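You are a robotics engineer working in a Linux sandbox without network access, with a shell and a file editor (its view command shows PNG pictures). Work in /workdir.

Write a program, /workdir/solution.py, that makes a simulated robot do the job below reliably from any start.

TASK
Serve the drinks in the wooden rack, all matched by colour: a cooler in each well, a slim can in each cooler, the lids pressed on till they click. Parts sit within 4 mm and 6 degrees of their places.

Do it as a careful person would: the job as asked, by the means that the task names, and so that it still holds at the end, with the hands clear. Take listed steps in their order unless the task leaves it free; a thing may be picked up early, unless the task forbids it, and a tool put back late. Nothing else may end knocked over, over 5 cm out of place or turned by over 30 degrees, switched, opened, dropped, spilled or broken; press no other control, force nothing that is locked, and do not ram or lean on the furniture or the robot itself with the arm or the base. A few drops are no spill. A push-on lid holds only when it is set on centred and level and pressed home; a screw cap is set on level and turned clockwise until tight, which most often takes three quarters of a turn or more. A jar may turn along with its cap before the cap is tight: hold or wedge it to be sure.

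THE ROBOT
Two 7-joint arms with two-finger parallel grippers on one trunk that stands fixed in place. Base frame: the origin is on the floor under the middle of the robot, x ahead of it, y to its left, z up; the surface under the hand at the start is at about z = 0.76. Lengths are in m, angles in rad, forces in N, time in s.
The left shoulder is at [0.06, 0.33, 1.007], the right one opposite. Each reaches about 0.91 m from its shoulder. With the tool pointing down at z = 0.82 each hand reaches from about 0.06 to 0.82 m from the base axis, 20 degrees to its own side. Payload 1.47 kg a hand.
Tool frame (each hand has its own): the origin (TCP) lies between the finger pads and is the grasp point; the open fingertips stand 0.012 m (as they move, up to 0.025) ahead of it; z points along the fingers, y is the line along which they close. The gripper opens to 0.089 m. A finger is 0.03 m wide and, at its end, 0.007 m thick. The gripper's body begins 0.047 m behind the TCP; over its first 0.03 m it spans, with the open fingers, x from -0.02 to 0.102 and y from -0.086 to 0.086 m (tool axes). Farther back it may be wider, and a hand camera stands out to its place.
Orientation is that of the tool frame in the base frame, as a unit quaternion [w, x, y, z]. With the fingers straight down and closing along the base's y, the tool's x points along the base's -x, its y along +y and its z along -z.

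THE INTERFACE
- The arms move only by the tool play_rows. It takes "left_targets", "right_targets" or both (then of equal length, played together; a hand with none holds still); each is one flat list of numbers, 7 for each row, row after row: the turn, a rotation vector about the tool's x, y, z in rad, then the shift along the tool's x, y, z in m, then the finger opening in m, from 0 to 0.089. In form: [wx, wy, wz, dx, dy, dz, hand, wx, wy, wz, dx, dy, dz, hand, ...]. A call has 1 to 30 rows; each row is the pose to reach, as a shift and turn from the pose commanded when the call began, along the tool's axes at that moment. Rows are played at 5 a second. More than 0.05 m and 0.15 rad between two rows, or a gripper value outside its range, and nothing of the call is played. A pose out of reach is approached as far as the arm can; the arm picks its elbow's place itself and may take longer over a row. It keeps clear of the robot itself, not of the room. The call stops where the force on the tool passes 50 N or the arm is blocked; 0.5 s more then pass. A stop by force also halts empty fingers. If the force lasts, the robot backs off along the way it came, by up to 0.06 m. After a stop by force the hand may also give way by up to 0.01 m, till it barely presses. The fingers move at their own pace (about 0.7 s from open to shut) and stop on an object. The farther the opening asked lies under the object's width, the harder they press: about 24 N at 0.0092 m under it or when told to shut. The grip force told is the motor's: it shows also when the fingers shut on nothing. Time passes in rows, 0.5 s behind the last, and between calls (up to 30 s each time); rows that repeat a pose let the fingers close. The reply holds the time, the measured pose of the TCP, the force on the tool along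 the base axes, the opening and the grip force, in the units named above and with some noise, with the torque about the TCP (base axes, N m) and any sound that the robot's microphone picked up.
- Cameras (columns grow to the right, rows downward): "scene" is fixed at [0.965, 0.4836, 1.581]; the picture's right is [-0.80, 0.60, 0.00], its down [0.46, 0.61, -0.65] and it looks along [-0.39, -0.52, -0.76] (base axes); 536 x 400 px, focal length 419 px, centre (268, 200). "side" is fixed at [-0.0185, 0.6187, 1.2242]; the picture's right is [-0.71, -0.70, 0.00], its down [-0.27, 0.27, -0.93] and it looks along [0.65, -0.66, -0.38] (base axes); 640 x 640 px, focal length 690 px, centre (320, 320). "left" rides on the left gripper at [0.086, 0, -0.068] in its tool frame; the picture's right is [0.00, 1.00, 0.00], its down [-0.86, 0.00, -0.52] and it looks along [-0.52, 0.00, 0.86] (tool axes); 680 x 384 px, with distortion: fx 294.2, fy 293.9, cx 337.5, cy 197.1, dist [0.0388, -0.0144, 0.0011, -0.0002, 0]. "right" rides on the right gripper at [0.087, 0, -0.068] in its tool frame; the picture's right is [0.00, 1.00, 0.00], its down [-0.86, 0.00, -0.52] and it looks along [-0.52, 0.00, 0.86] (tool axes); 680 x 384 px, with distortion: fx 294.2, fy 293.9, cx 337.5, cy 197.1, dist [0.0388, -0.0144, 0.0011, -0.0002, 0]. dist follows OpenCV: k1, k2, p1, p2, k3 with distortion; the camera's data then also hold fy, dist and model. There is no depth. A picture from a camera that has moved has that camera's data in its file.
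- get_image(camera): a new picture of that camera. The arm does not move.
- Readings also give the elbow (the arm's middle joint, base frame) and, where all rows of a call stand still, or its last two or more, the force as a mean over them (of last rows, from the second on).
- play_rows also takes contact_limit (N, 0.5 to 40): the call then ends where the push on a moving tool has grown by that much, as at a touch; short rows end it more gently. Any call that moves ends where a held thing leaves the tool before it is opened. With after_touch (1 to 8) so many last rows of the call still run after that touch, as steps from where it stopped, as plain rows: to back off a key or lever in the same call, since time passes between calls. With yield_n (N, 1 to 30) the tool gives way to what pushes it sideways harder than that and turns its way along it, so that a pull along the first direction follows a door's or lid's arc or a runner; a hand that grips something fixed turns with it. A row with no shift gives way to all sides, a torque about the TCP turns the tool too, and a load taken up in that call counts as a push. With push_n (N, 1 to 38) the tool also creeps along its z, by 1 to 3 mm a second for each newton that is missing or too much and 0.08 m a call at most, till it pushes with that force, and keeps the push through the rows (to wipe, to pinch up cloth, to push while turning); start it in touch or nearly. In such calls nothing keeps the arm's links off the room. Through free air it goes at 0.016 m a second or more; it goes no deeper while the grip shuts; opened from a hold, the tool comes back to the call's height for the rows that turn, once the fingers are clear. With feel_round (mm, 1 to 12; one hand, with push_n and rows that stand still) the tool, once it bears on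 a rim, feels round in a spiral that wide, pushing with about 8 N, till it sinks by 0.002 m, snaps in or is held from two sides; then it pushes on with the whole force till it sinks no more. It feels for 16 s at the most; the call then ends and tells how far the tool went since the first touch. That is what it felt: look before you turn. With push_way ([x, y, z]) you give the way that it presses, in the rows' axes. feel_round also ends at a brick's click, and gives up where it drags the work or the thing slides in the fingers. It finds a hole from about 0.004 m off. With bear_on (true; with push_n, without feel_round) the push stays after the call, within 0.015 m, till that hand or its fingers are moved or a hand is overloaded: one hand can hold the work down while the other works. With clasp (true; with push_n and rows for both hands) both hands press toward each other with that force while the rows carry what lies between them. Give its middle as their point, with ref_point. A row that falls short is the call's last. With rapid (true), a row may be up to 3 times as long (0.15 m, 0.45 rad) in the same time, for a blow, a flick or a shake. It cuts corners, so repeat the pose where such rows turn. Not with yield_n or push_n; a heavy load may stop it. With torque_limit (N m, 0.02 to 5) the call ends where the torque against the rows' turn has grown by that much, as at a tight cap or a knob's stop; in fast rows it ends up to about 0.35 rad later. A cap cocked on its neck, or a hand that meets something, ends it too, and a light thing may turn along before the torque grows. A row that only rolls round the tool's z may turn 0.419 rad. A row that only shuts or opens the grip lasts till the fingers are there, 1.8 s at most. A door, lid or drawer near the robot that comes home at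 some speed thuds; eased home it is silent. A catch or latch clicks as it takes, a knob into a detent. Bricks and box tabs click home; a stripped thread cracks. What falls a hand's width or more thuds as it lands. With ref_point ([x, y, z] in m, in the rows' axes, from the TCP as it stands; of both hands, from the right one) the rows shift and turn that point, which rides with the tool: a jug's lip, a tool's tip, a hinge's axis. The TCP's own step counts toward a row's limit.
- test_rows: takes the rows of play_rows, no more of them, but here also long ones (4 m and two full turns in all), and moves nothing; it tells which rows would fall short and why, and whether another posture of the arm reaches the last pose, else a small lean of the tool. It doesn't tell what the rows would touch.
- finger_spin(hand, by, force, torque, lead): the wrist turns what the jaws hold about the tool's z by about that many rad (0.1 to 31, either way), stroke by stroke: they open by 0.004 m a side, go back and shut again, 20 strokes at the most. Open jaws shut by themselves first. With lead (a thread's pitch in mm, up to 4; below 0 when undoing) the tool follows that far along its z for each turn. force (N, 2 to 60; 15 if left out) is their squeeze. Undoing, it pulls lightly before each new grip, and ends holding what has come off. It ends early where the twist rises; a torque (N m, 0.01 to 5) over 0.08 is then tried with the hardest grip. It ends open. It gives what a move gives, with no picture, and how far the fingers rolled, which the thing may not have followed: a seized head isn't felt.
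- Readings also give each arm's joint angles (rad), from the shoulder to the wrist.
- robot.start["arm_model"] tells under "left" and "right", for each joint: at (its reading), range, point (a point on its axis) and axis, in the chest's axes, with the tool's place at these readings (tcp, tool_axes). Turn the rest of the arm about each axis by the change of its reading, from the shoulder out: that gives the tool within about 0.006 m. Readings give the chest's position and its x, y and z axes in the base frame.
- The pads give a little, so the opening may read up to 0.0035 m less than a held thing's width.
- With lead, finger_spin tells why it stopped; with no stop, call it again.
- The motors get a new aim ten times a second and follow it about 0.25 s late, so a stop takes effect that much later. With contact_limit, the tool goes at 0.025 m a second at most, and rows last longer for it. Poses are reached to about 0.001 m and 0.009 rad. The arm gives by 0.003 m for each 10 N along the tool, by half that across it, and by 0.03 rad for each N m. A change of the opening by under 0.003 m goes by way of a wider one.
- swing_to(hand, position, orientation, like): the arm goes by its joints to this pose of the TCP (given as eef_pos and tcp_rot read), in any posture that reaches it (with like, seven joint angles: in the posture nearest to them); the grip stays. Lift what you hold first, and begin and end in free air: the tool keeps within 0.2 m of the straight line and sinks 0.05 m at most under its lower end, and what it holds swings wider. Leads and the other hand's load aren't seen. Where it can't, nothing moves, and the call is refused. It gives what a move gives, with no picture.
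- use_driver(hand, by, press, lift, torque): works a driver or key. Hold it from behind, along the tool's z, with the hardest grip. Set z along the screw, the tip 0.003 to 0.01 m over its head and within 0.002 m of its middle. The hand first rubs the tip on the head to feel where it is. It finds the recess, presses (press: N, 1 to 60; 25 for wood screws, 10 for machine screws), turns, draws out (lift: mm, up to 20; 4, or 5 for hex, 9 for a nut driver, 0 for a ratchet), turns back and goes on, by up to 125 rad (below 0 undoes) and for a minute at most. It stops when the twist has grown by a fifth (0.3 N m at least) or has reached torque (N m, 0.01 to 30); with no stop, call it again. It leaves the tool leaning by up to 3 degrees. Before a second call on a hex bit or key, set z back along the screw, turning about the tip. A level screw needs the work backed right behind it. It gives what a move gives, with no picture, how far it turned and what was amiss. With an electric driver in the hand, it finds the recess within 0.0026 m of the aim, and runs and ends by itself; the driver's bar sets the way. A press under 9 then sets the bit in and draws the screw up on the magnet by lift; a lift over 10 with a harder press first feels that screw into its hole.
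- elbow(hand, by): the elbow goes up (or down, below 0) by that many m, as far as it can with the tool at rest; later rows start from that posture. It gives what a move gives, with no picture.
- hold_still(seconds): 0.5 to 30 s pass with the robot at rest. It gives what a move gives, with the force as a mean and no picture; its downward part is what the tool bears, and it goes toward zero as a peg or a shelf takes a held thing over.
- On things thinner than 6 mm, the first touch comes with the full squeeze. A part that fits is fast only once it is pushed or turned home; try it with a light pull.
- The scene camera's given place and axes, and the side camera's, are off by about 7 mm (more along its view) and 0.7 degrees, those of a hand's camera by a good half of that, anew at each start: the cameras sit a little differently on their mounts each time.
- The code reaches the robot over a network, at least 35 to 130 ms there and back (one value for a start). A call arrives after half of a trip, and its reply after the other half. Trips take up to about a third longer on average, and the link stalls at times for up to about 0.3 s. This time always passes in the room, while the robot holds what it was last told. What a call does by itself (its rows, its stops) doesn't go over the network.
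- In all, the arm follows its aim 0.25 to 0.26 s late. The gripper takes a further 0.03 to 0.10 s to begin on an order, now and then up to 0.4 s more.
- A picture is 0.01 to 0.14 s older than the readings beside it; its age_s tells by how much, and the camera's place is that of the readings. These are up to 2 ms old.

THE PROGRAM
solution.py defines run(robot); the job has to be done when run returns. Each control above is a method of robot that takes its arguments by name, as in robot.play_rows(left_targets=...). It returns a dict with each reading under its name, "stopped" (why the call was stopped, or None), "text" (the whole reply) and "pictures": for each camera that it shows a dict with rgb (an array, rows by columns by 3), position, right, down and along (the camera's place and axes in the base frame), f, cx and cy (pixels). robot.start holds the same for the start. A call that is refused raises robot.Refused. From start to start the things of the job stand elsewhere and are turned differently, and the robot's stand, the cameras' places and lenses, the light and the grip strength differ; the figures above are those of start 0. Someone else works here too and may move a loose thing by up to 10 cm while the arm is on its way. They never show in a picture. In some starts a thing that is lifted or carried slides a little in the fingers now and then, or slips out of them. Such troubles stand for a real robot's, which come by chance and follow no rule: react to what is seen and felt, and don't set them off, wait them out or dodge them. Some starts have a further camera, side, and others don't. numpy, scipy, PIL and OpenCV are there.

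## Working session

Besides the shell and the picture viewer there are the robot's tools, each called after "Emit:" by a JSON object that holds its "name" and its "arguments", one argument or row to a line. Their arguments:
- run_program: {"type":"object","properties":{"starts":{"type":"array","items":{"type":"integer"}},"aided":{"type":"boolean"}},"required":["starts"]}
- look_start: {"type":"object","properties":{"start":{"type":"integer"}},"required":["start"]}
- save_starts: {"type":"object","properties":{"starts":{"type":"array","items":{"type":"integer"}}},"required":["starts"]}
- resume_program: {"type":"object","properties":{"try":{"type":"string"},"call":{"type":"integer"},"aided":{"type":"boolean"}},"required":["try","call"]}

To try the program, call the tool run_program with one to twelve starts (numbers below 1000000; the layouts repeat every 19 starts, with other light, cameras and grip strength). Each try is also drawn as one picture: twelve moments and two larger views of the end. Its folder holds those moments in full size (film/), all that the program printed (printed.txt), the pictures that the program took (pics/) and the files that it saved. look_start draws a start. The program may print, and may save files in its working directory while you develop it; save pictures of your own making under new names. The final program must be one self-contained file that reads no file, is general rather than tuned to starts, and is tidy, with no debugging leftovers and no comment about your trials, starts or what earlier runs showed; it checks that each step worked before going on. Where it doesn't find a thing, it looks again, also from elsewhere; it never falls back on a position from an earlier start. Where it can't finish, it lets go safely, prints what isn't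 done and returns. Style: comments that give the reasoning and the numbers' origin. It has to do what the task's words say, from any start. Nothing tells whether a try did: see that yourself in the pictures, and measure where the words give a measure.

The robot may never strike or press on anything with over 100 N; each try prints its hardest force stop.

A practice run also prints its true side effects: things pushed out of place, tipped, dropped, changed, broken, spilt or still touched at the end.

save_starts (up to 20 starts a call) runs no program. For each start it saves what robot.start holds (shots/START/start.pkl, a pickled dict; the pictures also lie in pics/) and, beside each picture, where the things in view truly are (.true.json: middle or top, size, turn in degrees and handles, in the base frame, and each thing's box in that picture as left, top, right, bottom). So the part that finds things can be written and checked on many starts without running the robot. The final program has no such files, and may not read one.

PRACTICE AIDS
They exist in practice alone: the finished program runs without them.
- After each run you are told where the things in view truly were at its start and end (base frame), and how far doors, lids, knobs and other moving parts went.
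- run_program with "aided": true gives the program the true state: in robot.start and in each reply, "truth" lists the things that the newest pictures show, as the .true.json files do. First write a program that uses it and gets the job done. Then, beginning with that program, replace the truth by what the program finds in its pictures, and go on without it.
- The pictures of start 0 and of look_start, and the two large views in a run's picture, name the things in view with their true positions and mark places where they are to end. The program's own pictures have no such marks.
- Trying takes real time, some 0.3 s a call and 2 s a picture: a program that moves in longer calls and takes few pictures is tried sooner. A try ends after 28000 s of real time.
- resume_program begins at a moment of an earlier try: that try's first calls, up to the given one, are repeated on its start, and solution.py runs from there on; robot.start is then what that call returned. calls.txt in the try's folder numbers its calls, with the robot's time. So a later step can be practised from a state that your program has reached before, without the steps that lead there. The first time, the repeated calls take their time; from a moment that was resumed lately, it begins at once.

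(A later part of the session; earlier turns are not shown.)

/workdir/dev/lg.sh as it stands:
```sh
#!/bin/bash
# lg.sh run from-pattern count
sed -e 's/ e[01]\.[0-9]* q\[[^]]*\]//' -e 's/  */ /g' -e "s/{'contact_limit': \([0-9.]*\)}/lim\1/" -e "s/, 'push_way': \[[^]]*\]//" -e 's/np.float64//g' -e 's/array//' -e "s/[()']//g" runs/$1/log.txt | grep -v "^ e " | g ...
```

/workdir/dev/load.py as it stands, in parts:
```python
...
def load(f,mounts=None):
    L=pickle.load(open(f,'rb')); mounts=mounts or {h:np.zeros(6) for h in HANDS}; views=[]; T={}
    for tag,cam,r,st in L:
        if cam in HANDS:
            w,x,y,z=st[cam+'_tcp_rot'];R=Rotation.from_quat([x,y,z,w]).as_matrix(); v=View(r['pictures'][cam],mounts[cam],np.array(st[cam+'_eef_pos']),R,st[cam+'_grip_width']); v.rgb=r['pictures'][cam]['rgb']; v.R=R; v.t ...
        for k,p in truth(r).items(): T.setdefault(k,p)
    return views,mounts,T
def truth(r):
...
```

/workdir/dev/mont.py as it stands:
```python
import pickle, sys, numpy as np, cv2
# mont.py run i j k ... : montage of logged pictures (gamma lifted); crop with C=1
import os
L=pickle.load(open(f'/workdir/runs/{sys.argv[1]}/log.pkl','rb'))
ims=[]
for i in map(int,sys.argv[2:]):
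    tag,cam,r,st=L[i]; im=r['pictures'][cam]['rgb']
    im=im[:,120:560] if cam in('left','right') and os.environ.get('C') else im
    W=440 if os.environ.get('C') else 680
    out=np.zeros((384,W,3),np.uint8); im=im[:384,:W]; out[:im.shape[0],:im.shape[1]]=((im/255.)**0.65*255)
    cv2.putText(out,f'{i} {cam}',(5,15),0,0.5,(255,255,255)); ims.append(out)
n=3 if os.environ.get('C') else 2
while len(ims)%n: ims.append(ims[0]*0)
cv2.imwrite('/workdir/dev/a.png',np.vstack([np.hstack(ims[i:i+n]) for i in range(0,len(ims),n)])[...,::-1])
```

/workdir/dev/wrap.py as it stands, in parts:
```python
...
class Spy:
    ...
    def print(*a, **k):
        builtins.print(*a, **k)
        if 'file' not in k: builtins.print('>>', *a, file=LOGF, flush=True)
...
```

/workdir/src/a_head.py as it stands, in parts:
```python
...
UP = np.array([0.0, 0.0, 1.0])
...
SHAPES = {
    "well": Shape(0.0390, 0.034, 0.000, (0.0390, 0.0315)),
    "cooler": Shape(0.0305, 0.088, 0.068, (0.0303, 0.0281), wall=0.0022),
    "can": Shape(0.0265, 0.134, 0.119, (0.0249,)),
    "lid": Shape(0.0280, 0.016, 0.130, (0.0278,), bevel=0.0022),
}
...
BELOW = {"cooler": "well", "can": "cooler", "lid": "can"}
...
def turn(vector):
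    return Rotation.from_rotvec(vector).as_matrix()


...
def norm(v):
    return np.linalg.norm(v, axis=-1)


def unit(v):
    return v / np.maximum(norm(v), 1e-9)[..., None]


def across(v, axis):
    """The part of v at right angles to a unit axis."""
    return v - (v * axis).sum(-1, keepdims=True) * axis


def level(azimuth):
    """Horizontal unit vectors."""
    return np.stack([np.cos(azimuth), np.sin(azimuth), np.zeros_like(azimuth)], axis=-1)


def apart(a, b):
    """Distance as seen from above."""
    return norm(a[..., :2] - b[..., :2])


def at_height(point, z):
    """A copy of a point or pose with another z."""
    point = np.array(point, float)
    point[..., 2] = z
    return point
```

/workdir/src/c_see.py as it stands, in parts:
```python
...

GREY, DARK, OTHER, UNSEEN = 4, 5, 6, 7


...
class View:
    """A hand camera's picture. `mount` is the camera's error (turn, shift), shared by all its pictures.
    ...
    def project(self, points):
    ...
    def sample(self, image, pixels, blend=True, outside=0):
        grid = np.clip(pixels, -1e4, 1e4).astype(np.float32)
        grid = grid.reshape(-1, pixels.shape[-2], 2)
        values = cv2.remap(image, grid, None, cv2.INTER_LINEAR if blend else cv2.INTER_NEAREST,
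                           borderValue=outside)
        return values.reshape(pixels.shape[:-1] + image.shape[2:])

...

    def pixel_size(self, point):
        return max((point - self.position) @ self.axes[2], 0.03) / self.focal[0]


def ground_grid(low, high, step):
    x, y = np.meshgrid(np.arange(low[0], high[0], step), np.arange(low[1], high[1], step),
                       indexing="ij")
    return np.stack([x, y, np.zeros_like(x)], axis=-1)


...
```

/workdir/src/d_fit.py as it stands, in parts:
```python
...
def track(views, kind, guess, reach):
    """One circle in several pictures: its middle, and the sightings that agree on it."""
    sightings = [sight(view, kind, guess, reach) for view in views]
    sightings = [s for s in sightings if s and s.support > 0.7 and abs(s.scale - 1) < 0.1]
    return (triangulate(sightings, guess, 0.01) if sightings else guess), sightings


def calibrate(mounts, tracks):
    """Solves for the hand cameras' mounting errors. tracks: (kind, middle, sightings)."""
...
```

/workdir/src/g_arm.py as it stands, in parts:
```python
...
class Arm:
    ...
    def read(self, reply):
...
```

View /workdir/dev/a.png

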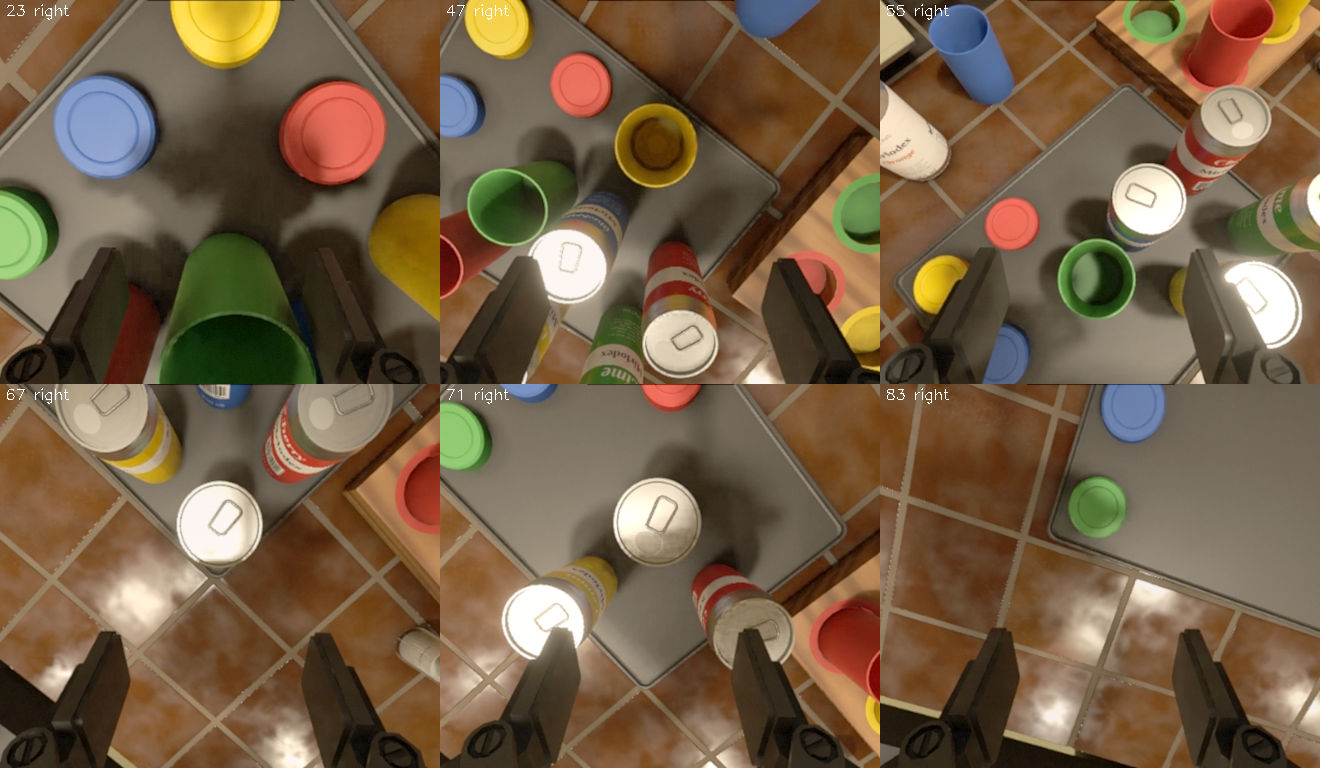

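```bash
cd /workdir; cat > dev/atgrip.py <<'EOF'
# collect at-grip and in-hand pictures with truth -> dev/atgrip.pkl
from load import *
import re,os
out=[]
for f in sorted(glob.glob('runs/009_*')+glob.glob('runs/010_*')):
    views,mounts,T=load(f+'/log.pkl'); 
    calibrate(list(mounts.values()),[(k[0],*track(views[:22],k[0],p-SHAPES[k[0]].bevel*UP,0.008)) for k,p in T.items()])
    byn={v.tag:v for v in views}; key=None; stage=0
    for l in open(f+'/log.txt'):
        m=re.match(r"hover \('(\w+)', '(\w+)'\)",l)
        if m: key=(m[1],m[2]); stage=0; before=last.truth.get(key); continue
        m=re.match(r"(\d+) pic (\d+) (left|right)",l)
        if m:
            last=v=byn[int(m[1])]
            if key and stage<2:
                t=[t for t in v.full if (key[1] in t['name'] and (t['name'].endswith(key[0]) or key[0]=='can' and t['name'].startswith('slim')))]
                out.append(dict(run=f[5:],i=int(m[2]),key=key,stage=stage,before=before,true=v.truth.get(key),tilt=t[0]['tilt'] if t else None,width=v.st[v.hand+'_grip_width'],pic=dict(rgb=v.rgb,f=v.focal[0],fy=v.focal[1],cx=v.middle[0],cy=v.middle[1],dist=v.dist),mount=v.mount.copy(),tcp=v.tcp,R=v.R))
                stage+=1
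pickle.dump(out,open('dev/atgrip.pkl','wb')); print(len(out))
EOF
python3 dev/atgrip.py; C=1 python3 dev/mont.py 010_start41 48 52 56 68 72 84 57 69 85
```

```text
210
```

View /workdir/dev/a.png

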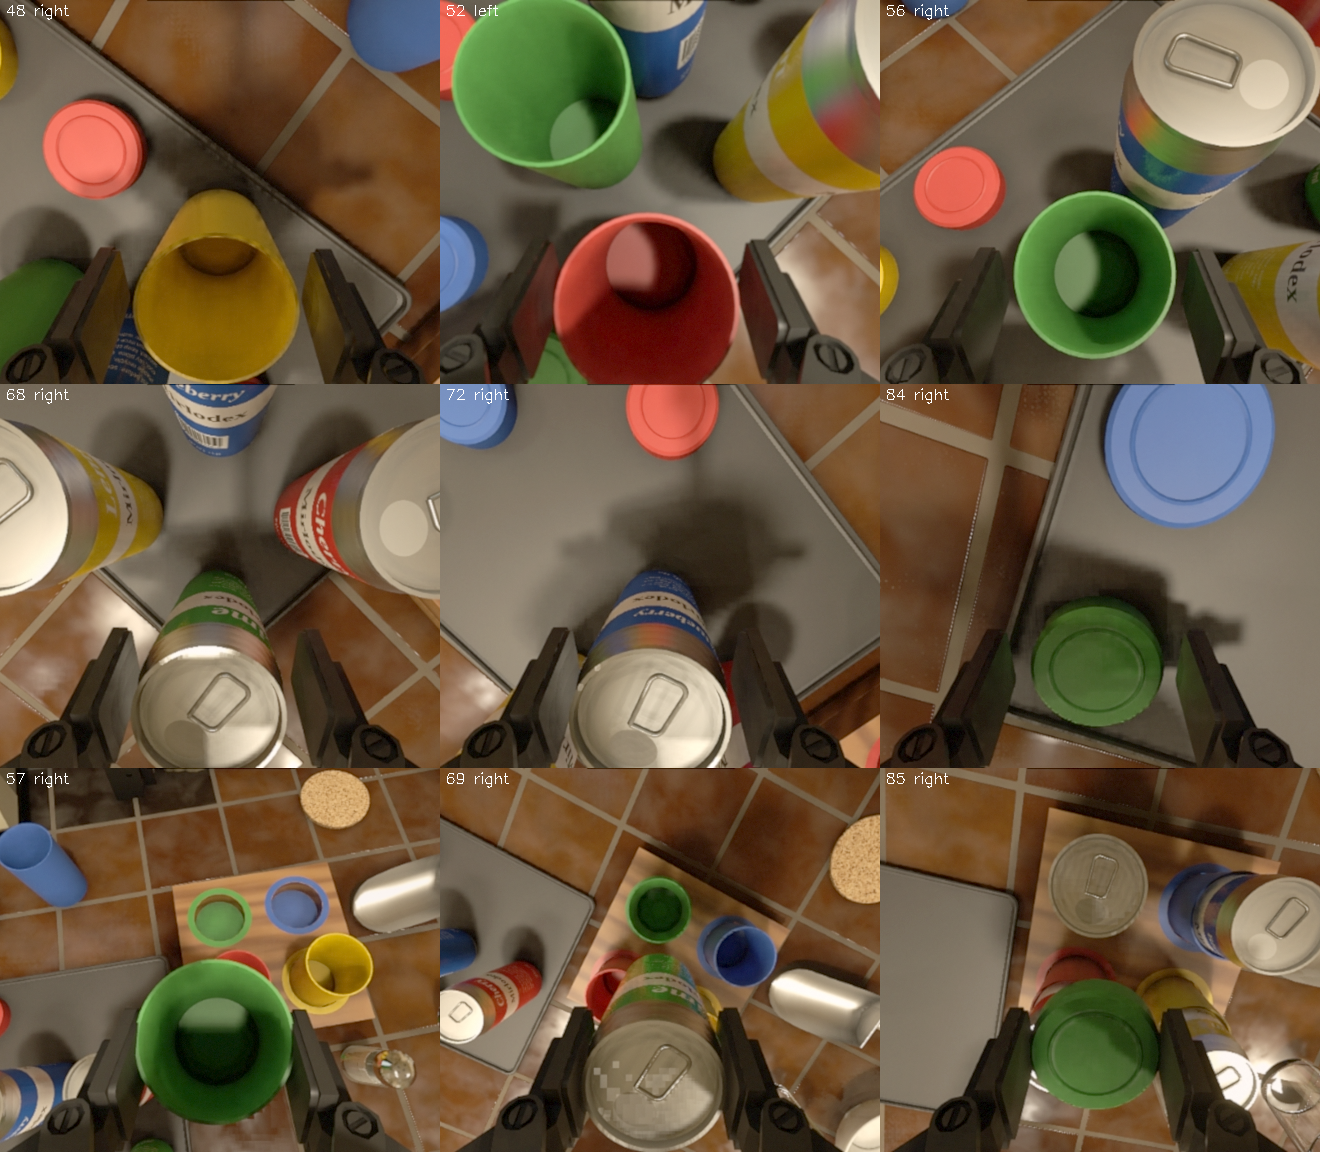

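```bash
cd /workdir; cat > src/d_outline.py <<'EOF'


# ---------------------------------------------------------------- outlines

def outline_scores(view, kind, tops, axes, blur):
    """For each pose of a part, the share of its rim, sides and foot that runs along edges."""
    shape = SHAPES[kind]
    tops, axes = tops[:, None], axes[:, None]
    toward = across(view.position - tops, axes)
    front, side = unit(toward), np.cross(axes, unit(toward))
    facing = np.arccos(np.minimum(shape.radius / norm(toward), 1))      # half the wall that shows

    def on_wall(radius, angle, drop):
        ring = np.cos(angle)[..., None] * front + np.sin(angle)[..., None] * side
        return tops + radius * ring - np.reshape(drop, (-1, 1)) * axes

    down = np.linspace(0.2, 0.85, int(shape.height / 0.012) + 2) * shape.height
    lines = [on_wall(shape.edges[0], np.linspace(0, 2 * np.pi, 48), shape.bevel),
             on_wall(shape.radius, facing * np.linspace(-1, 1, 20), shape.height - FOOT[kind]),
             on_wall(shape.radius, facing, down), on_wall(shape.radius, -facing, down)]
    lines = [view.project(line) for line in lines]
    pixels = np.hstack(lines)
    u, v = np.moveaxis(unit(np.hstack([np.gradient(line, axis=1) for line in lines])), -1, 0)
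    seen = view.sample(view.usable, pixels, False).astype(float)
    seen[:, 48:] *= facing > 0.5
    straight, slanted = np.moveaxis(view.sample(view.edge_field(blur), pixels), -1, 0)
    return (seen * ((v * v - u * u) * straight - 2 * u * v * slanted)).sum(axis=1) / (seen.sum(axis=1) + 5)
FOOT=dict(cooler=0,can=0.005,lid=0)

def best_fit(score, spans):
    """Grid search within these spans, coarse to fine. Returns the best values and their score."""
    best, spans = np.zeros(len(spans)), np.array(spans)
    for count, blur in ((13, 2.0), (7, 1.2), (7, 0.8)):
        values = best + spans * np.array(list(itertools.product(np.linspace(-1, 1, count), repeat=len(spans))))
        scores = score(values, blur)
        best, spans = values[scores.argmax()], spans * 2.5 / (count - 1)
    return best, scores.max()
EOF
python3 - <<'EOF'
s=open('/workdir/src/c_see.py').read()
s=s.replace('''    def pixel_size(self, point):''','''    def edge_field(self, blur):
        """Per pixel, the edge's direction as a doubled angle; its length saturates at 1."""
        tone = cv2.GaussianBlur(self.tone, (0, 0), blur)
        gx, gy = (cv2.Sobel(tone, cv2.CV_32F, dx, 1 - dx, scale=1 / 8) for dx in (1, 0))
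        xx, yy, xy = (gx * gx).sum(-1), (gy * gy).sum(-1), (gx * gy).sum(-1)
        return np.stack([xx - yy, 2 * xy], axis=-1) / (xx + yy + (EDGE / blur) ** 2)[..., None]

    def pixel_size(self, point):''')
s=s.replace("GREY, DARK, OTHER, UNSEEN = 4, 5, 6, 7","GREY, DARK, OTHER, UNSEEN = 4, 5, 6, 7\nEDGE=8")
open('/workdir/src/c_see.py','w').write(s)
EOF
cat > dev/t12.py <<'EOF'
from load import *
import load as Ld
D=pickle.load(open('dev/atgrip.pkl','rb'))
for d in D: d['v']=View(d['pic'],d['mount'],d['tcp'],d['R'],d['width'])
def atgrip(d):
    v=d['v']; top=d['before']
    return best_fit(lambda s,b: outline_scores(v,d['key'][0],top+np.c_[s,0*s[:,0]],np.tile(UP,(len(s),1)),b),(0.006,0.006))
if __name__=='__main__':
  for kind in BELOW:
    R=[]
    for d in D:
        if d['key'][0]==kind and d['stage']==0:
            s,sc=atgrip(d); moved=apart(d['true'],d['before'])
            if moved>0.003 or d['tilt']>1: print('   moved',d['run'],d['i'],kind,'%.0f mm tilt %d'%(moved*1000,d['tilt']),s*1000,'%.2f'%sc)
            else:
                az=np.arctan2(d['R'][0,1],-d['R'][1,1]); R.append([*(turn([0,0,-az])@np.r_[s,0])[:2]*1000,sc])
                # false alarm level: pretend it was expected elsewhere
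                f=[]
                for off in ([0.015,0,0],[-0.015,0,0],[0.03,0,0],[0.02,0.02,0]):
                    e=dict(d,before=d['before']+turn([0,0,az])@off); f.append(atgrip(e)[1])
                R[-1]+=f
    R=np.array(R); print(kind,len(R),'mean',R.mean(0),'sd',R.std(0),'min',R.min(0),'max',R.max(0),sep='\n  ')
EOF
time python3 dev/t12.py
```

```text
   moved 009_start23 23 cooler 30 mm tilt 0 [-7.77 -4.23] -0.00
   moved 010_start41 23 cooler 31 mm tilt 0 [-3.24 -0.58] 0.07
   moved 010_start44 23 cooler 53 mm tilt 0 [ 1.42 -6.17] 0.04
cooler
  34
  mean
  [-0.83 -0.03  0.6   0.13  0.23  0.08  0.08]
  sd
  [0.94 0.57 0.12 0.05 0.08 0.05 0.03]
  min
  [-3.1  -1.41  0.37  0.05  0.09  0.02  0.02]
  max
  [0.6  1.54 0.83 0.24 0.43 0.3  0.17]
can
  33
  mean
  [-0.29 -0.32  0.59  0.21  0.25  0.07  0.06]
  sd
  [0.46 0.38 0.07 0.05 0.04 0.04 0.03]
  min
  [-1.1  -1.14  0.45  0.1   0.17  0.02  0.  ]
  max
  [0.54 0.38 0.78 0.28 0.31 0.19 0.12]
   moved 010_start41 100 lid 0 mm tilt 11 [2.25 1.  ] 0.28
   moved 010_start42 67 lid 62 mm tilt 0 [-1.17 -7.01] 0.19
   moved 010_start43 71 lid 0 mm tilt 14 [2.24 1.76] 0.26
   moved 010_start43 95 lid 0 mm tilt 14 [1.83 1.83] 0.28
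   moved 010_start43 99 lid 0 mm tilt 8 [ 3.25 -1.25] 0.34
lid
  30
  mean
  [-0.03 -0.15  0.58  0.19  0.19  0.11  0.05]
  sd
  [0.5  0.39 0.1  0.06 0.06 0.04 0.04]
  min
  [-1.37 -0.77  0.42  0.1   0.1   0.03  0.  ]
  max
  [0.72 0.84 0.74 0.33 0.33 0.2  0.16]
real	0m36.646s
user	0m29.532s
sys	0m7.699s
```

```bash
cd /workdir; cat > dev/t13.py <<'EOF'
from t12 import *
def inhand(d,spans=(0.006,0.009,0.15)):
    v=d['v']; R=d['R']; az=np.arctan2(R[0,1],-R[1,1]); out=level(az); kind=d['key'][0]
    top=d['tcp']+across(d['true']-d['tcp'],R[:,1])
    def score(s,b):
        return outline_scores(v,kind,top+s[:,:1]*out+s[:,1:2]*UP,np.cos(s[:,2:])*UP+np.sin(s[:,2:])*out,b)-PRIOR*((s/spans)**2).sum(1)
    return best_fit(score,spans)
PRIOR=0.02
if __name__=='__main__':
  for kind in BELOW:
    R=[]
    for d in D:
        if d['key'][0]==kind and d['stage']==1 and d['width']<0.064 and d['true'] is not None and d['true'][2]>0.93:
            s,sc=inhand(d); foot=s[0]-s[2]*SHAPES[kind].height
            r=[s[0]*1000,s[1]*1000,np.degrees(s[2]),foot*1000,sc]
            if d['tilt']>1 or abs(r[2])>2.5 or abs(r[3])>2: print('   ',d['run'],d['i'],kind,'true tilt',d['tilt'],'tool %.0f'%np.degrees(np.arctan2(d['R'][2,0],-d['R'][2,2])),np.array(r))
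            if d['tilt']<=1: R.append(r)
    R=np.array(R); print(kind,len(R),'x z pitch foot score: mean',R.mean(0),'sd',R.std(0),'min',R.min(0),'max',R.max(0))
EOF
time python3 dev/t13.py
```

```text
    009_start26 24 cooler true tilt 0 tool 20 [-4.58 -5.38 -1.43 -2.38  0.7 ]
    009_start26 28 cooler true tilt 0 tool 10 [-2.    0.87  0.   -2.    0.5 ]
    009_start26 32 cooler true tilt 1 tool 47 [ 0.17 -2.11  1.58 -2.26  0.62]
    009_start26 36 cooler true tilt 0 tool 28 [ -2.06   9.37   5.34 -10.27   0.72]
    009_start38 28 cooler true tilt 1 tool 42 [ -0.83  -4.86   7.76 -12.75   0.57]
    009_start38 36 cooler true tilt 0 tool 42 [-4.17 -2.36 -9.54 10.48  0.65]
    010_start41 53 cooler true tilt 0 tool 35 [-2.58 -3.35  0.33 -3.09  0.61]
    010_start41 57 cooler true tilt 0 tool 47 [ 0.58 -0.61  4.3  -6.02  0.63]
    010_start41 61 cooler true tilt 0 tool 47 [-0.17 -0.52  4.39 -6.91  0.69]
    010_start42 36 cooler true tilt 0 tool 35 [-3.83 -1.86  3.47 -9.16  0.77]
    010_start43 28 cooler true tilt 0 tool 42 [-2.65 -1.85 -7.41  8.73  0.61]
    010_start43 36 cooler true tilt 0 tool 42 [-1.76 -3.77  2.53 -5.64  0.67]
    010_start44 56 cooler true tilt 0 tool 10 [-1.65  1.76  0.25 -2.03  0.68]
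    010_start44 60 cooler true tilt 0 tool 42 [-0.42 -1.13  2.18 -3.76  0.67]
    010_start46 32 cooler true tilt 0 tool 10 [-3.76 -4.5  -1.08 -2.09  0.67]
cooler 31 x z pitch foot score: mean [-1.95 -1.87  0.11 -2.11  0.67] sd [1.43 3.21 3.2  4.34 0.06] min [ -4.58  -6.26  -9.54 -12.75   0.5 ] max [ 0.58  9.37  7.76 10.48  0.77]
    009_start26 48 can true tilt 0 tool 10 [ 6.66 -3.    4.3  -3.39  0.48]
    009_start26 52 can true tilt 1 tool 10 [ 7.25 -3.25  4.65 -3.61  0.44]
    009_start38 44 can true tilt 0 tool 28 [ -0.83   2.91   8.35 -20.34   0.56]
    009_start38 48 can true tilt 0 tool 10 [ 7.77 -2.47  3.95 -1.46  0.52]
    010_start41 73 can true tilt 0 tool 20 [-2.   -4.14  0.   -2.    0.53]
    010_start42 52 can true tilt 0 tool 35 [-0.42 -3.36  1.18 -3.19  0.67]
    010_start43 44 can true tilt 0 tool 28 [ 0.58  6.89  3.7  -8.07  0.41]
    010_start43 52 can true tilt 0 tool 10 [-0.25 -2.14  0.84 -2.2   0.56]
    010_start44 72 can true tilt 0 tool 10 [ 1.52  0.6   1.68 -2.41  0.55]
can 32 x z pitch foot score: mean [ 0.54 -0.33  1.02 -1.84  0.53] sd [2.44 2.56 1.93 3.71 0.07] min [ -3.17  -4.14  -1.43 -20.34   0.38] max [7.77 6.89 8.35 0.85 0.71]
    009_start26 56 lid true tilt 0 tool 16 [ 1.17 -3.36 11.13 -1.93  0.42]
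    009_start26 60 lid true tilt 0 tool 30 [ 0.   -0.99  2.63 -0.73  0.66]
    009_start26 64 lid true tilt 0 tool 23 [-0.17 -2.02  2.52 -0.88  0.61]
    009_start26 68 lid true tilt 0 tool 36 [-1.76 -3.09 -4.54 -0.49  0.67]
    010_start41 85 lid true tilt 0 tool 16 [ 0.17 -0.35  2.85 -0.62  0.38]
    010_start41 89 lid true tilt 0 tool 23 [ 0.41 -0.88  3.79 -0.65  0.52]
    010_start41 93 lid true tilt 0 tool 23 [-0.42 -1.5   3.45 -1.38  0.57]
    010_start41 101 lid true tilt 12 tool 8 [-0.4  -5.99 -6.31  1.36  0.29]
    010_start42 56 lid true tilt 0 tool 23 [ 0.17 -1.6   2.96 -0.65  0.51]
    010_start43 56 lid true tilt 0 tool 23 [ 2.01 -1.49 10.04 -0.8   0.61]
    010_start43 60 lid true tilt 0 tool 30 [ 0.59  0.26  2.63 -0.14  0.68]
    010_start43 64 lid true tilt 0 tool 30 [-2.59 -5.39  4.06 -3.72  0.65]
    010_start43 96 lid true tilt 16 tool 8 [ 1.76 -0.62  3.71  0.72  0.32]
    010_start43 100 lid true tilt 8 tool 8 [ 1.59 -3.    5.64  0.02  0.44]
    010_start44 80 lid true tilt 0 tool 16 [ 2.17 -2.49 11.13 -0.93  0.39]
    010_start44 84 lid true tilt 0 tool 23 [ 1.01 -0.35  8.6  -1.4   0.62]
    010_start44 88 lid true tilt 0 tool 30 [-0.07 -0.36  2.87 -0.87  0.52]
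    010_start44 120 lid true tilt 0 tool 8 [-0.24 -1.24  4.29 -1.44  0.55]
    010_start45 81 lid true tilt 0 tool 16 [ 1.31 -1.85  9.64 -1.38  0.45]
    010_start45 85 lid true tilt 1 tool 29 [ 0.83 -1.75  4.39 -0.4   0.63]
    010_start46 56 lid true tilt 0 tool 16 [ 1.   -2.11  6.42 -0.79  0.48]
    010_start46 68 lid true tilt 0 tool 37 [-1.58 -1.41 -5.83  0.04  0.71]
lid 26 x z pitch foot score: mean [ 0.17 -1.49  3.38 -0.78  0.58] sd [1.14 1.4  4.2  0.85 0.1 ] min [-2.59 -5.39 -5.83 -3.72  0.38] max [ 2.17  0.9  11.13  0.7   0.72]
real	0m14.750s
user	0m11.762s
sys	0m3.735s
```

```bash
cd /workdir; cat > dev/t12.py <<'EOF'
from load import *
import load as Ld
D=pickle.load(open('dev/atgrip.pkl','rb'))
D=[d for d in D if d['stage']==0]
for d in D: d['v']=View(d['pic'],d['mount'],d['tcp'],d['R'],d['width'])
def atgrip(d,blur):
    v=d['v']; top=d['before']
    g=at_height(ground_grid(top[:2]-0.02,top[:2]+0.0205,0.001),top[2]).reshape(-1,3)
    s=outline_scores(v,d['key'][0],g,np.tile(UP,(len(g),1)),blur)
    near=apart(g,top)<0.0045
    return s[near].max(), s[apart(g,top)>0.007].max(), apart(g[s.argmax()],top)*1000
for blur,Ld.EDGE in ((1.0,8),(1.0,4),(1.5,6),(1.0,2.5)):
  print('blur',blur,Ld.EDGE)
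  for kind in BELOW:
    R=[];M=[]
    for d in D:
        if d['key'][0]==kind:
            r=atgrip(d,blur); moved=apart(d['true'],d['before'])
            if moved>0.003 or d['tilt']>1: M.append('%s(%.2f %.2f %.0f)'%('m' if moved>0.003 else 't',*r))
            else: R.append([*r,r[0]-r[1]])
    R=np.array(R); print(' ',kind,'min',R.min(0),'max',R.max(0),*M)
EOF
time python3 dev/t12.py
```

```text
blur 1.0 8
  cooler min [0.41 0.13 0.   0.2 ] max [0.84 0.46 3.16 0.55] m(-0.02 0.42 28) m(0.07 0.12 20) m(0.03 0.14 25)
  can min [0.46 0.22 0.   0.17] max [0.78 0.39 1.41 0.45]
  lid min [0.41 0.18 0.   0.17] max [0.73 0.4  1.41 0.54] t(0.30 0.32 11) m(0.19 0.23 7) t(0.28 0.27 3) t(0.30 0.29 3) t(0.36 0.26 3)
blur 1.0 4
  cooler min [0.58 0.23 0.   0.13] max [0.86 0.62 3.16 0.53] m(-0.04 0.49 28) m(0.11 0.14 20) m(0.01 0.20 23)
  can min [0.61 0.3  0.   0.24] max [0.84 0.44 1.41 0.47]
  lid min [0.6  0.27 0.   0.24] max [0.86 0.49 1.41 0.57] t(0.36 0.40 11) m(0.28 0.33 8) t(0.35 0.34 3) t(0.36 0.35 3) t(0.45 0.32 3)
blur 1.5 6
  cooler min [0.56 0.23 0.   0.14] max [0.86 0.62 3.16 0.52] m(-0.04 0.49 28) m(0.12 0.15 20) m(0.00 0.19 23)
  can min [0.57 0.28 0.   0.21] max [0.83 0.43 1.41 0.44]
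  lid min [0.6  0.26 0.   0.24] max [0.85 0.49 1.41 0.57] t(0.37 0.42 11) m(0.29 0.33 8) t(0.36 0.37 13) t(0.37 0.36 3) t(0.47 0.33 2)
blur 1.0 2.5
  cooler min [0.64 0.26 0.   0.1 ] max [0.87 0.68 3.16 0.51] m(-0.06 0.51 28) m(0.14 0.16 20) m(-0.00 0.24 23)
  can min [0.66 0.34 0.   0.23] max [0.85 0.49 1.41 0.45]
  lid min [0.69 0.35 0.   0.24] max [0.89 0.56 1.41 0.53] t(0.41 0.45 11) m(0.33 0.38 8) t(0.38 0.38 13) t(0.38 0.38 13) t(0.50 0.34 2)
real	0m22.354s
user	0m19.229s
sys	0m4.074s
```

```bash
cd /workdir; dev/lg.sh 010_start45 "hover \('lid', 'blue'\)" 22 230; echo; dev/lg.sh 010_start45 "hover \('can', 'yellow'\)" 16 200; echo;  dev/lg.sh 010_start45 "hover \('cooler', 'red'\)" 18 330
```

```text
(no output)
```

```bash
cd /workdir; dev/lg.sh 010_start45 "hover lid, blue" 15 230; echo; dev/lg.sh 010_start45 "hover can, yellow" 14 200; echo;  dev/lg.sh 010_start45 "hover cooler, red" 16 330
```

```text
hover lid, blue err [-0.1 0.3 -0.6] sup 0.88 scale 0.999 right tilt 30 cost 5.3
250 R 5 t619 [652.6 239.7 970.2] az44 t29.7 F [ 0.1 0.6 -0.9] g69.8/0 
251 R 23 t626 [656.3 243.9 791.6] az44 t29.7 F [ 0.7 -0.1 0.1] g69.8/0 lim5 [blue lid rel [ -0.2 1.7 -10.6] tilt 0]
252 pic 84 right
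253 R 1 t628 [655.9 244.2 791.6] az43 t29.6 F [ 0.3 -0.8 0.5] g55.9/26 [blue lid rel [ -0.1 -0.2 -10.6] tilt 0]
254 R 18 t632 [675.8 97.8 969.4] az35 t29.7 F [-0.4 0.8 -0.3] g55.6/25 [blue lid rel [ -0.5 0.6 -10.4] tilt 0]
255 R 18 t636 [ 721.4 -249.9 969.8] az15 t29.3 F [0.6 0.4 0. ] g55.6/26 [blue lid rel [-1.4 0.3 -9.8] tilt 1]
256 pic 85 right
seat can, blue moved [ 0.2 -0.2 0. ] err [-0. -0.4 0. ] sup 0.93 scale 0.991
257 R 5 t638 [ 778.5 -235. 970.6] az15 t29.4 F [ 0.3 -1.4 -0.9] g55.6/26 [blue lid rel [ -1.5 0.4 -10.6] tilt 1]
258 R 4 t639 [ 778.7 -235. 941.9] az15 t29.3 F [-0.7 0.1 -0.9] g55.6/26 lim4 [blue can rel [ 0.3 -0.1 -28.9] tilt 0] [blue lid rel [-0.7 0.2 -9.9] tilt 4]
259 R 8 t642 [ 780. -235.5 934.8] az15 t30.1 F [-0.2 -0.2 6.6] g55.6/26 lim10 [blue can rel [ -0.8 0.7 -21.8] tilt 0] [blue lid rel [-1.1 -0.2 -9.8] tilt 3]
inserted [ 1.1 -0.1 -0.4 -5.6 8.2]
260 R 1 t643 [ 779.7 -235.5 934.9] az15 t30.1 F [ 0.5 0. -0.7] g70.4/0 [blue can rel [ -1.5 0.9 -21.9] tilt 0] [blue lid rel [-0.8 -0.3 -9.9] tilt 0]
261 R 5 t645 [ 778.8 -235.9 949.7] az15 t29.5 F [0.6 0.4 0.5] g70.4/0 lim8 [blue can rel [ -0.5 1.1 -36.7] tilt 0] [blue lid rel [ 0.2 -0.1 -24.7] tilt 0]
262 R 6 t647 [ 738.8 -246.5 992.1] az15 t29.5 F [-0.4 -0.3 0.5] g70.4/0 

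hover can, yellow err [ 0.2 0.3 -0.2] sup 1.00 scale 0.995 right tilt 10 cost 0.7
202 R 6 t488 [582.5 61.7 974. ] az37 t10.0 F [0.7 1. 0.5] g67.2/0 
203 R 12 t492 [582.4 61.9 881.7] az37 t9.9 F [ 0.5 -1.3 0.2] g67.2/0 lim5 [yellow can rel [-0.9 -0.5 17.3] tilt 0]
204 pic 72 right
205 R 1 t493 [582.6 61.8 882.2] az37 t10.0 F [-0.2 -0.2 0.6] g52.5/25 [yellow can rel [-1. -0.3 16.8] tilt 0]
206 R 26 t499 [ 609.4 -247.2 1036.8] az9 t10.1 F [-0.7 0.9 -3.1] g52.5/26 [yellow can rel [-1.4 0.4 16.2] tilt 0]
207 pic 73 right
seat cooler, yellow moved [-0. 0.3 0. ] err [ 0.3 0. -0.5] sup 0.71 scale 1.012
208 R 6 t500 [ 682. -236.5 1035.4] az9 t10.0 F [-0.5 1.3 -2.7] g52.5/26 [yellow can rel [-0.9 0.6 16.6] tilt 0]
209 R 7 t503 [ 682.1 -235.4 983.6] az8 t10.1 F [ 0. -0.3 -2.2] g52.5/26 lim4 [yellow can rel [-1. 0.6 16.4] tilt 0]
210 R 24 t508 [ 682.4 -235.6 896.3] az8 t10.2 F [-0.6 -0.6 3.3] g52.5/26 lim10 [yellow cooler rel [ -1.4 -0.2 -34.3] tilt 0] [yellow can rel [-0.5 -0.3 16.7] tilt 0]
inserted [ 0.5 0.3 -0.1 -4.8 4.1]
211 R 1 t510 [ 682.4 -235.7 896.7] az8 t10.2 F [-0.4 0.3 -0.1] g67.3/0 [yellow cooler rel [ -1.4 -0.1 -34.7] tilt 0] [yellow can rel [-0.4 -0.2 16.3] tilt 0]
212 R 10 t512 [ 681.7 -236. 940.3] az8 t10.2 F [-0.3 0.5 0.2] g67.3/0 lim8 [yellow can rel [ 0.3 -0. -27.3] tilt 0]
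213 R 7 t514 [ 619.3 -244.4 983.3] az8 t17.3 F [ 0.6 0. -0.5] g67.3/0 

hover cooler, red err [-0.1 -0.1 -0.5] sup 1.00 scale 0.998 left tilt 20 cost 1.1
66 L 6 t142 [562.9 154.3 974.5] az-34 t20.0 F [-0.2 -0.1 -0.6] g74.7/0 
67 L 17 t148 [563.4 155.2 839.5] az-34 t19.9 F [ 0.1 0.6 -0.1] g74.7/0 lim5 [red cooler rel [-0.2 -0.4 13.5] tilt 0]
68 pic 27 left
69 L 1 t150 [563.2 154.7 840.3] az-34 t19.9 F [-0.4 -0.1 0.4] g60.4/26 [red cooler rel [-0.3 0.1 12.7] tilt 0]
70 L 24 t155 [ 633.3 -105.9 998.4] az-37 t19.8 F [-0.2 0.6 0.3] g60.4/26 [red cooler rel [-0.2 -0.3 12.6] tilt 0]
71 pic 28 left
seat well, red moved [-0.3 -0.5 0. ] err [nan nan nan] sup 1.00 scale 1.000
72 L 5 t157 [ 673.5 -137.4 999.1] az-38 t19.9 F [ 0. -0.4 -0.1] g60.4/26 [red cooler rel [ 0.2 0.6 12.9] tilt 0]
73 L 16 t162 [ 680.2 -142.2 874.1] az-37 t20.0 F [-1.2 0. -0.2] g60.4/26 lim4 [red cooler rel [-0.3 0. 11.9] tilt 0]
74 L 8 t164 [ 680.3 -142. 865.2] az-37 t20.0 F [0.2 0.2 0.2] g60.4/26 lim10 TOUCH [red cooler rel [-0.2 -0.2 12.8] tilt 0]
inserted [ 0.4 -0. 15.4 -2.9 2.5]
75 L 3 t178 [ 683.4 -140.8 850.2] az-38 t19.9 F [0.3 0.8 0.2] g60.1/26 {push_n: 12, feel_round: 4} stopped in row 3 left hand: it sank and bears again, or is held from two sides; the commanded pose is now the measured one [the left tool went since the first touch: [0.0034, 0.0012, -0.0147]] [red cooler rel [-1. -1. 13.8] tilt 4]
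felt [ 3.5 1.2 0.4 -11. 1.1]
76 L 1 t179 [ 683.3 -140.9 850.1] az-38 t19.9 F [-0.2 0.6 0. ] g74.9/0 [red cooler rel [-2.5 -2.1 11.9] tilt 0]
77 L 9 t181 [ 683.7 -141. 893.9] az-38 t19.9 F [ 0.5 0.3 -0.2] g74.9/0 lim8 [red cooler rel [ -2.9 -2.3 -31.9] tilt 0]
78 L 8 t183 [ 637.4 -105. 973.7] az-37 t19.9 F [ 0.8 0.2 -0.6] g74.9/0 
```

```bash
cd /workdir; dev/lg.sh 010_start44 "hover cooler, blue" 7 260; echo; dev/lg.sh 010_start44 "hover lid, yellow" 6 260; echo; dev/lg.sh 010_start41 "hover cooler, green" 3 200; echo; dev/lg.sh 010_start42 "hover lid, blue" 3 200; echo; dev/lg.sh 010_start45 "hover can, blue" 10 330; grep -h "left the tool" runs/009*/log.txt | cut -c1-420 | head -3
```

```text
hover cooler, blue err [-0.2 -0.5 -0.4] sup 0.98 scale 1.000 right tilt 10 cost 0.9
50 R 6 t107 [745.5 -76.3 972.6] az20 t10.0 F [ 0.5 0.2 -0.1] g74.6/0 
51 R 17 t112 [747.5 -75.5 867.2] az20 t10.2 F [1.1 0.4 1.4] g75.1/0 lim5 TOUCH 
>> the hand touched something on its way to the blue cooler
52 pic 23 right
TRUTH {name: blue can cooler, centre: [0.72, -0.029, 0.809], size: [0.061, 0.061, 0.088], yaw: -92.0, tilt: 0, foot_top_z: [0.765, 0.853]}
53 R 1 t113 [747.1 -75.4 867. ] az20 t10.2 F [ 0. -0.6 3.4] g75.1/0 
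54 R 11 t118 [745.9 -75.7 972.2] az20 t10.2 F [-0.2 -0.4 0.8] g74.9/0 lim8 

hover lid, yellow err [ 0.1 -0.2 0.1] sup 1.00 scale 1.007 left tilt 0 cost 2.1
272 L 7 t598 [735.3 196.3 974.1] az-41 t0.1 F [-0.2 -0.2 -0.3] g70.0/0 
273 L 24 t606 [747.1 193.8 794.5] az-41 t0.6 F [-0.3 0.4 1.7] g70.0/0 lim5 TOUCH [yellow lid rel [ -0.9 0.8 -13.5] tilt 0]
>> the hand touched something on its way to the yellow lid
274 pic 91 left
TRUTH {name: yellow can lid, centre: [0.747, 0.195, 0.773], size: [0.056, 0.056, 0.016], yaw: -90.0, tilt: 0, foot_top_z: [0.765, 0.781]}
275 L 1 t607 [747.2 194. 794.5] az-41 t0.6 F [-1.4 -0.4 0.7] g70.0/0 [yellow lid rel [ -0.8 0.6 -13.5] tilt 0]

hover cooler, green err [-0.6 -0.5 0.2] sup 1.00 scale 0.998 right tilt 20 cost 1.8
50 R 6 t104 [630.9 114. 972.9] az45 t20.1 F [-0.7 0.9 0.5] g74.3/0 
51 R 16 t110 [632.6 112.5 849.7] az45 t19.8 F [ 0.6 -0.9 -0.2] g74.3/0 lim5 [green cooler rel [-29.1 -8.3 3.3] tilt 0]
52 pic 23 right

hover lid, blue err [-0.1 1.6 -0.1] sup 0.86 scale 0.977 left tilt 37 cost 7.1
220 L 4 t489 [643. 406. 974.4] az30 t36.9 F [-0.5 0.3 -0.4] g69.4/0 
221 L 23 t497 [642.9 406.5 794.9] az30 t37.0 F [ 1.2 -0.1 0.4] g69.4/0 lim5 
222 pic 67 left

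hover can, blue err [ 0.4 -0.2 -0.5] sup 1.00 scale 0.998 right tilt 20 cost 1.4
131 R 6 t349 [654. 66.7 972.2] az4 t20.0 F [ 0. -0.6 0.1] g66.4/0 
132 R 12 t353 [654. 67.1 880.7] az4 t20.1 F [ 0.6 0.2 -0.4] g66.4/0 lim5 [blue can rel [ 0.9 -2.2 18.3] tilt 0]
133 pic 43 right
134 R 1 t354 [654.1 66.6 881.1] az4 t20.1 F [ 0.3 -1.4 1.4] g52.7/26 [blue can rel [ 0.9 0.3 17.9] tilt 0]
135 R 27 t356 [ 654.8 67.1 1020.8] az4 t20.3 F [0.9 0. 0.3] g40.4/0 stopped in row 9 right hand: the held thing left the tool; the commanded pose is now the measured one 
>> the right hand was stopped in row 9 right hand: the held thing left the tool; the comman
136 pic 44 right
TRUTH {name: slim blue can, centre: [0.656, 0.07, 0.832], size: [0.053, 0.053, 0.134], yaw: -76.0, tilt: 0, foot_top_z: [0.765, 0.899]}
137 R 1 t357 [ 654.5 67.2 1018.1] az4 t20.1 F [-0.5 0.6 -0.9] g66.2/0 
138 R 1 t358 [ 654.6 67.1 1017.8] az4 t20.1 F [-0.3 0.2 0. ] g66.2/0 lim8 
55 R 27 t118 [ 630.7  109.4 1006.5] az45 t20.0 F [ 0.7 -1.2  0.8] g48.8/0 e1.21 q[-0.2  1.  -0.1]  stopped in row 11 (right hand): the held thing left the tool; the commanded pose is now the measured one ['heard: thud'] 
>> the right hand was stopped: stopped in row 11 (right hand): the held thing left the tool; the commanded pose is now the measured one
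```

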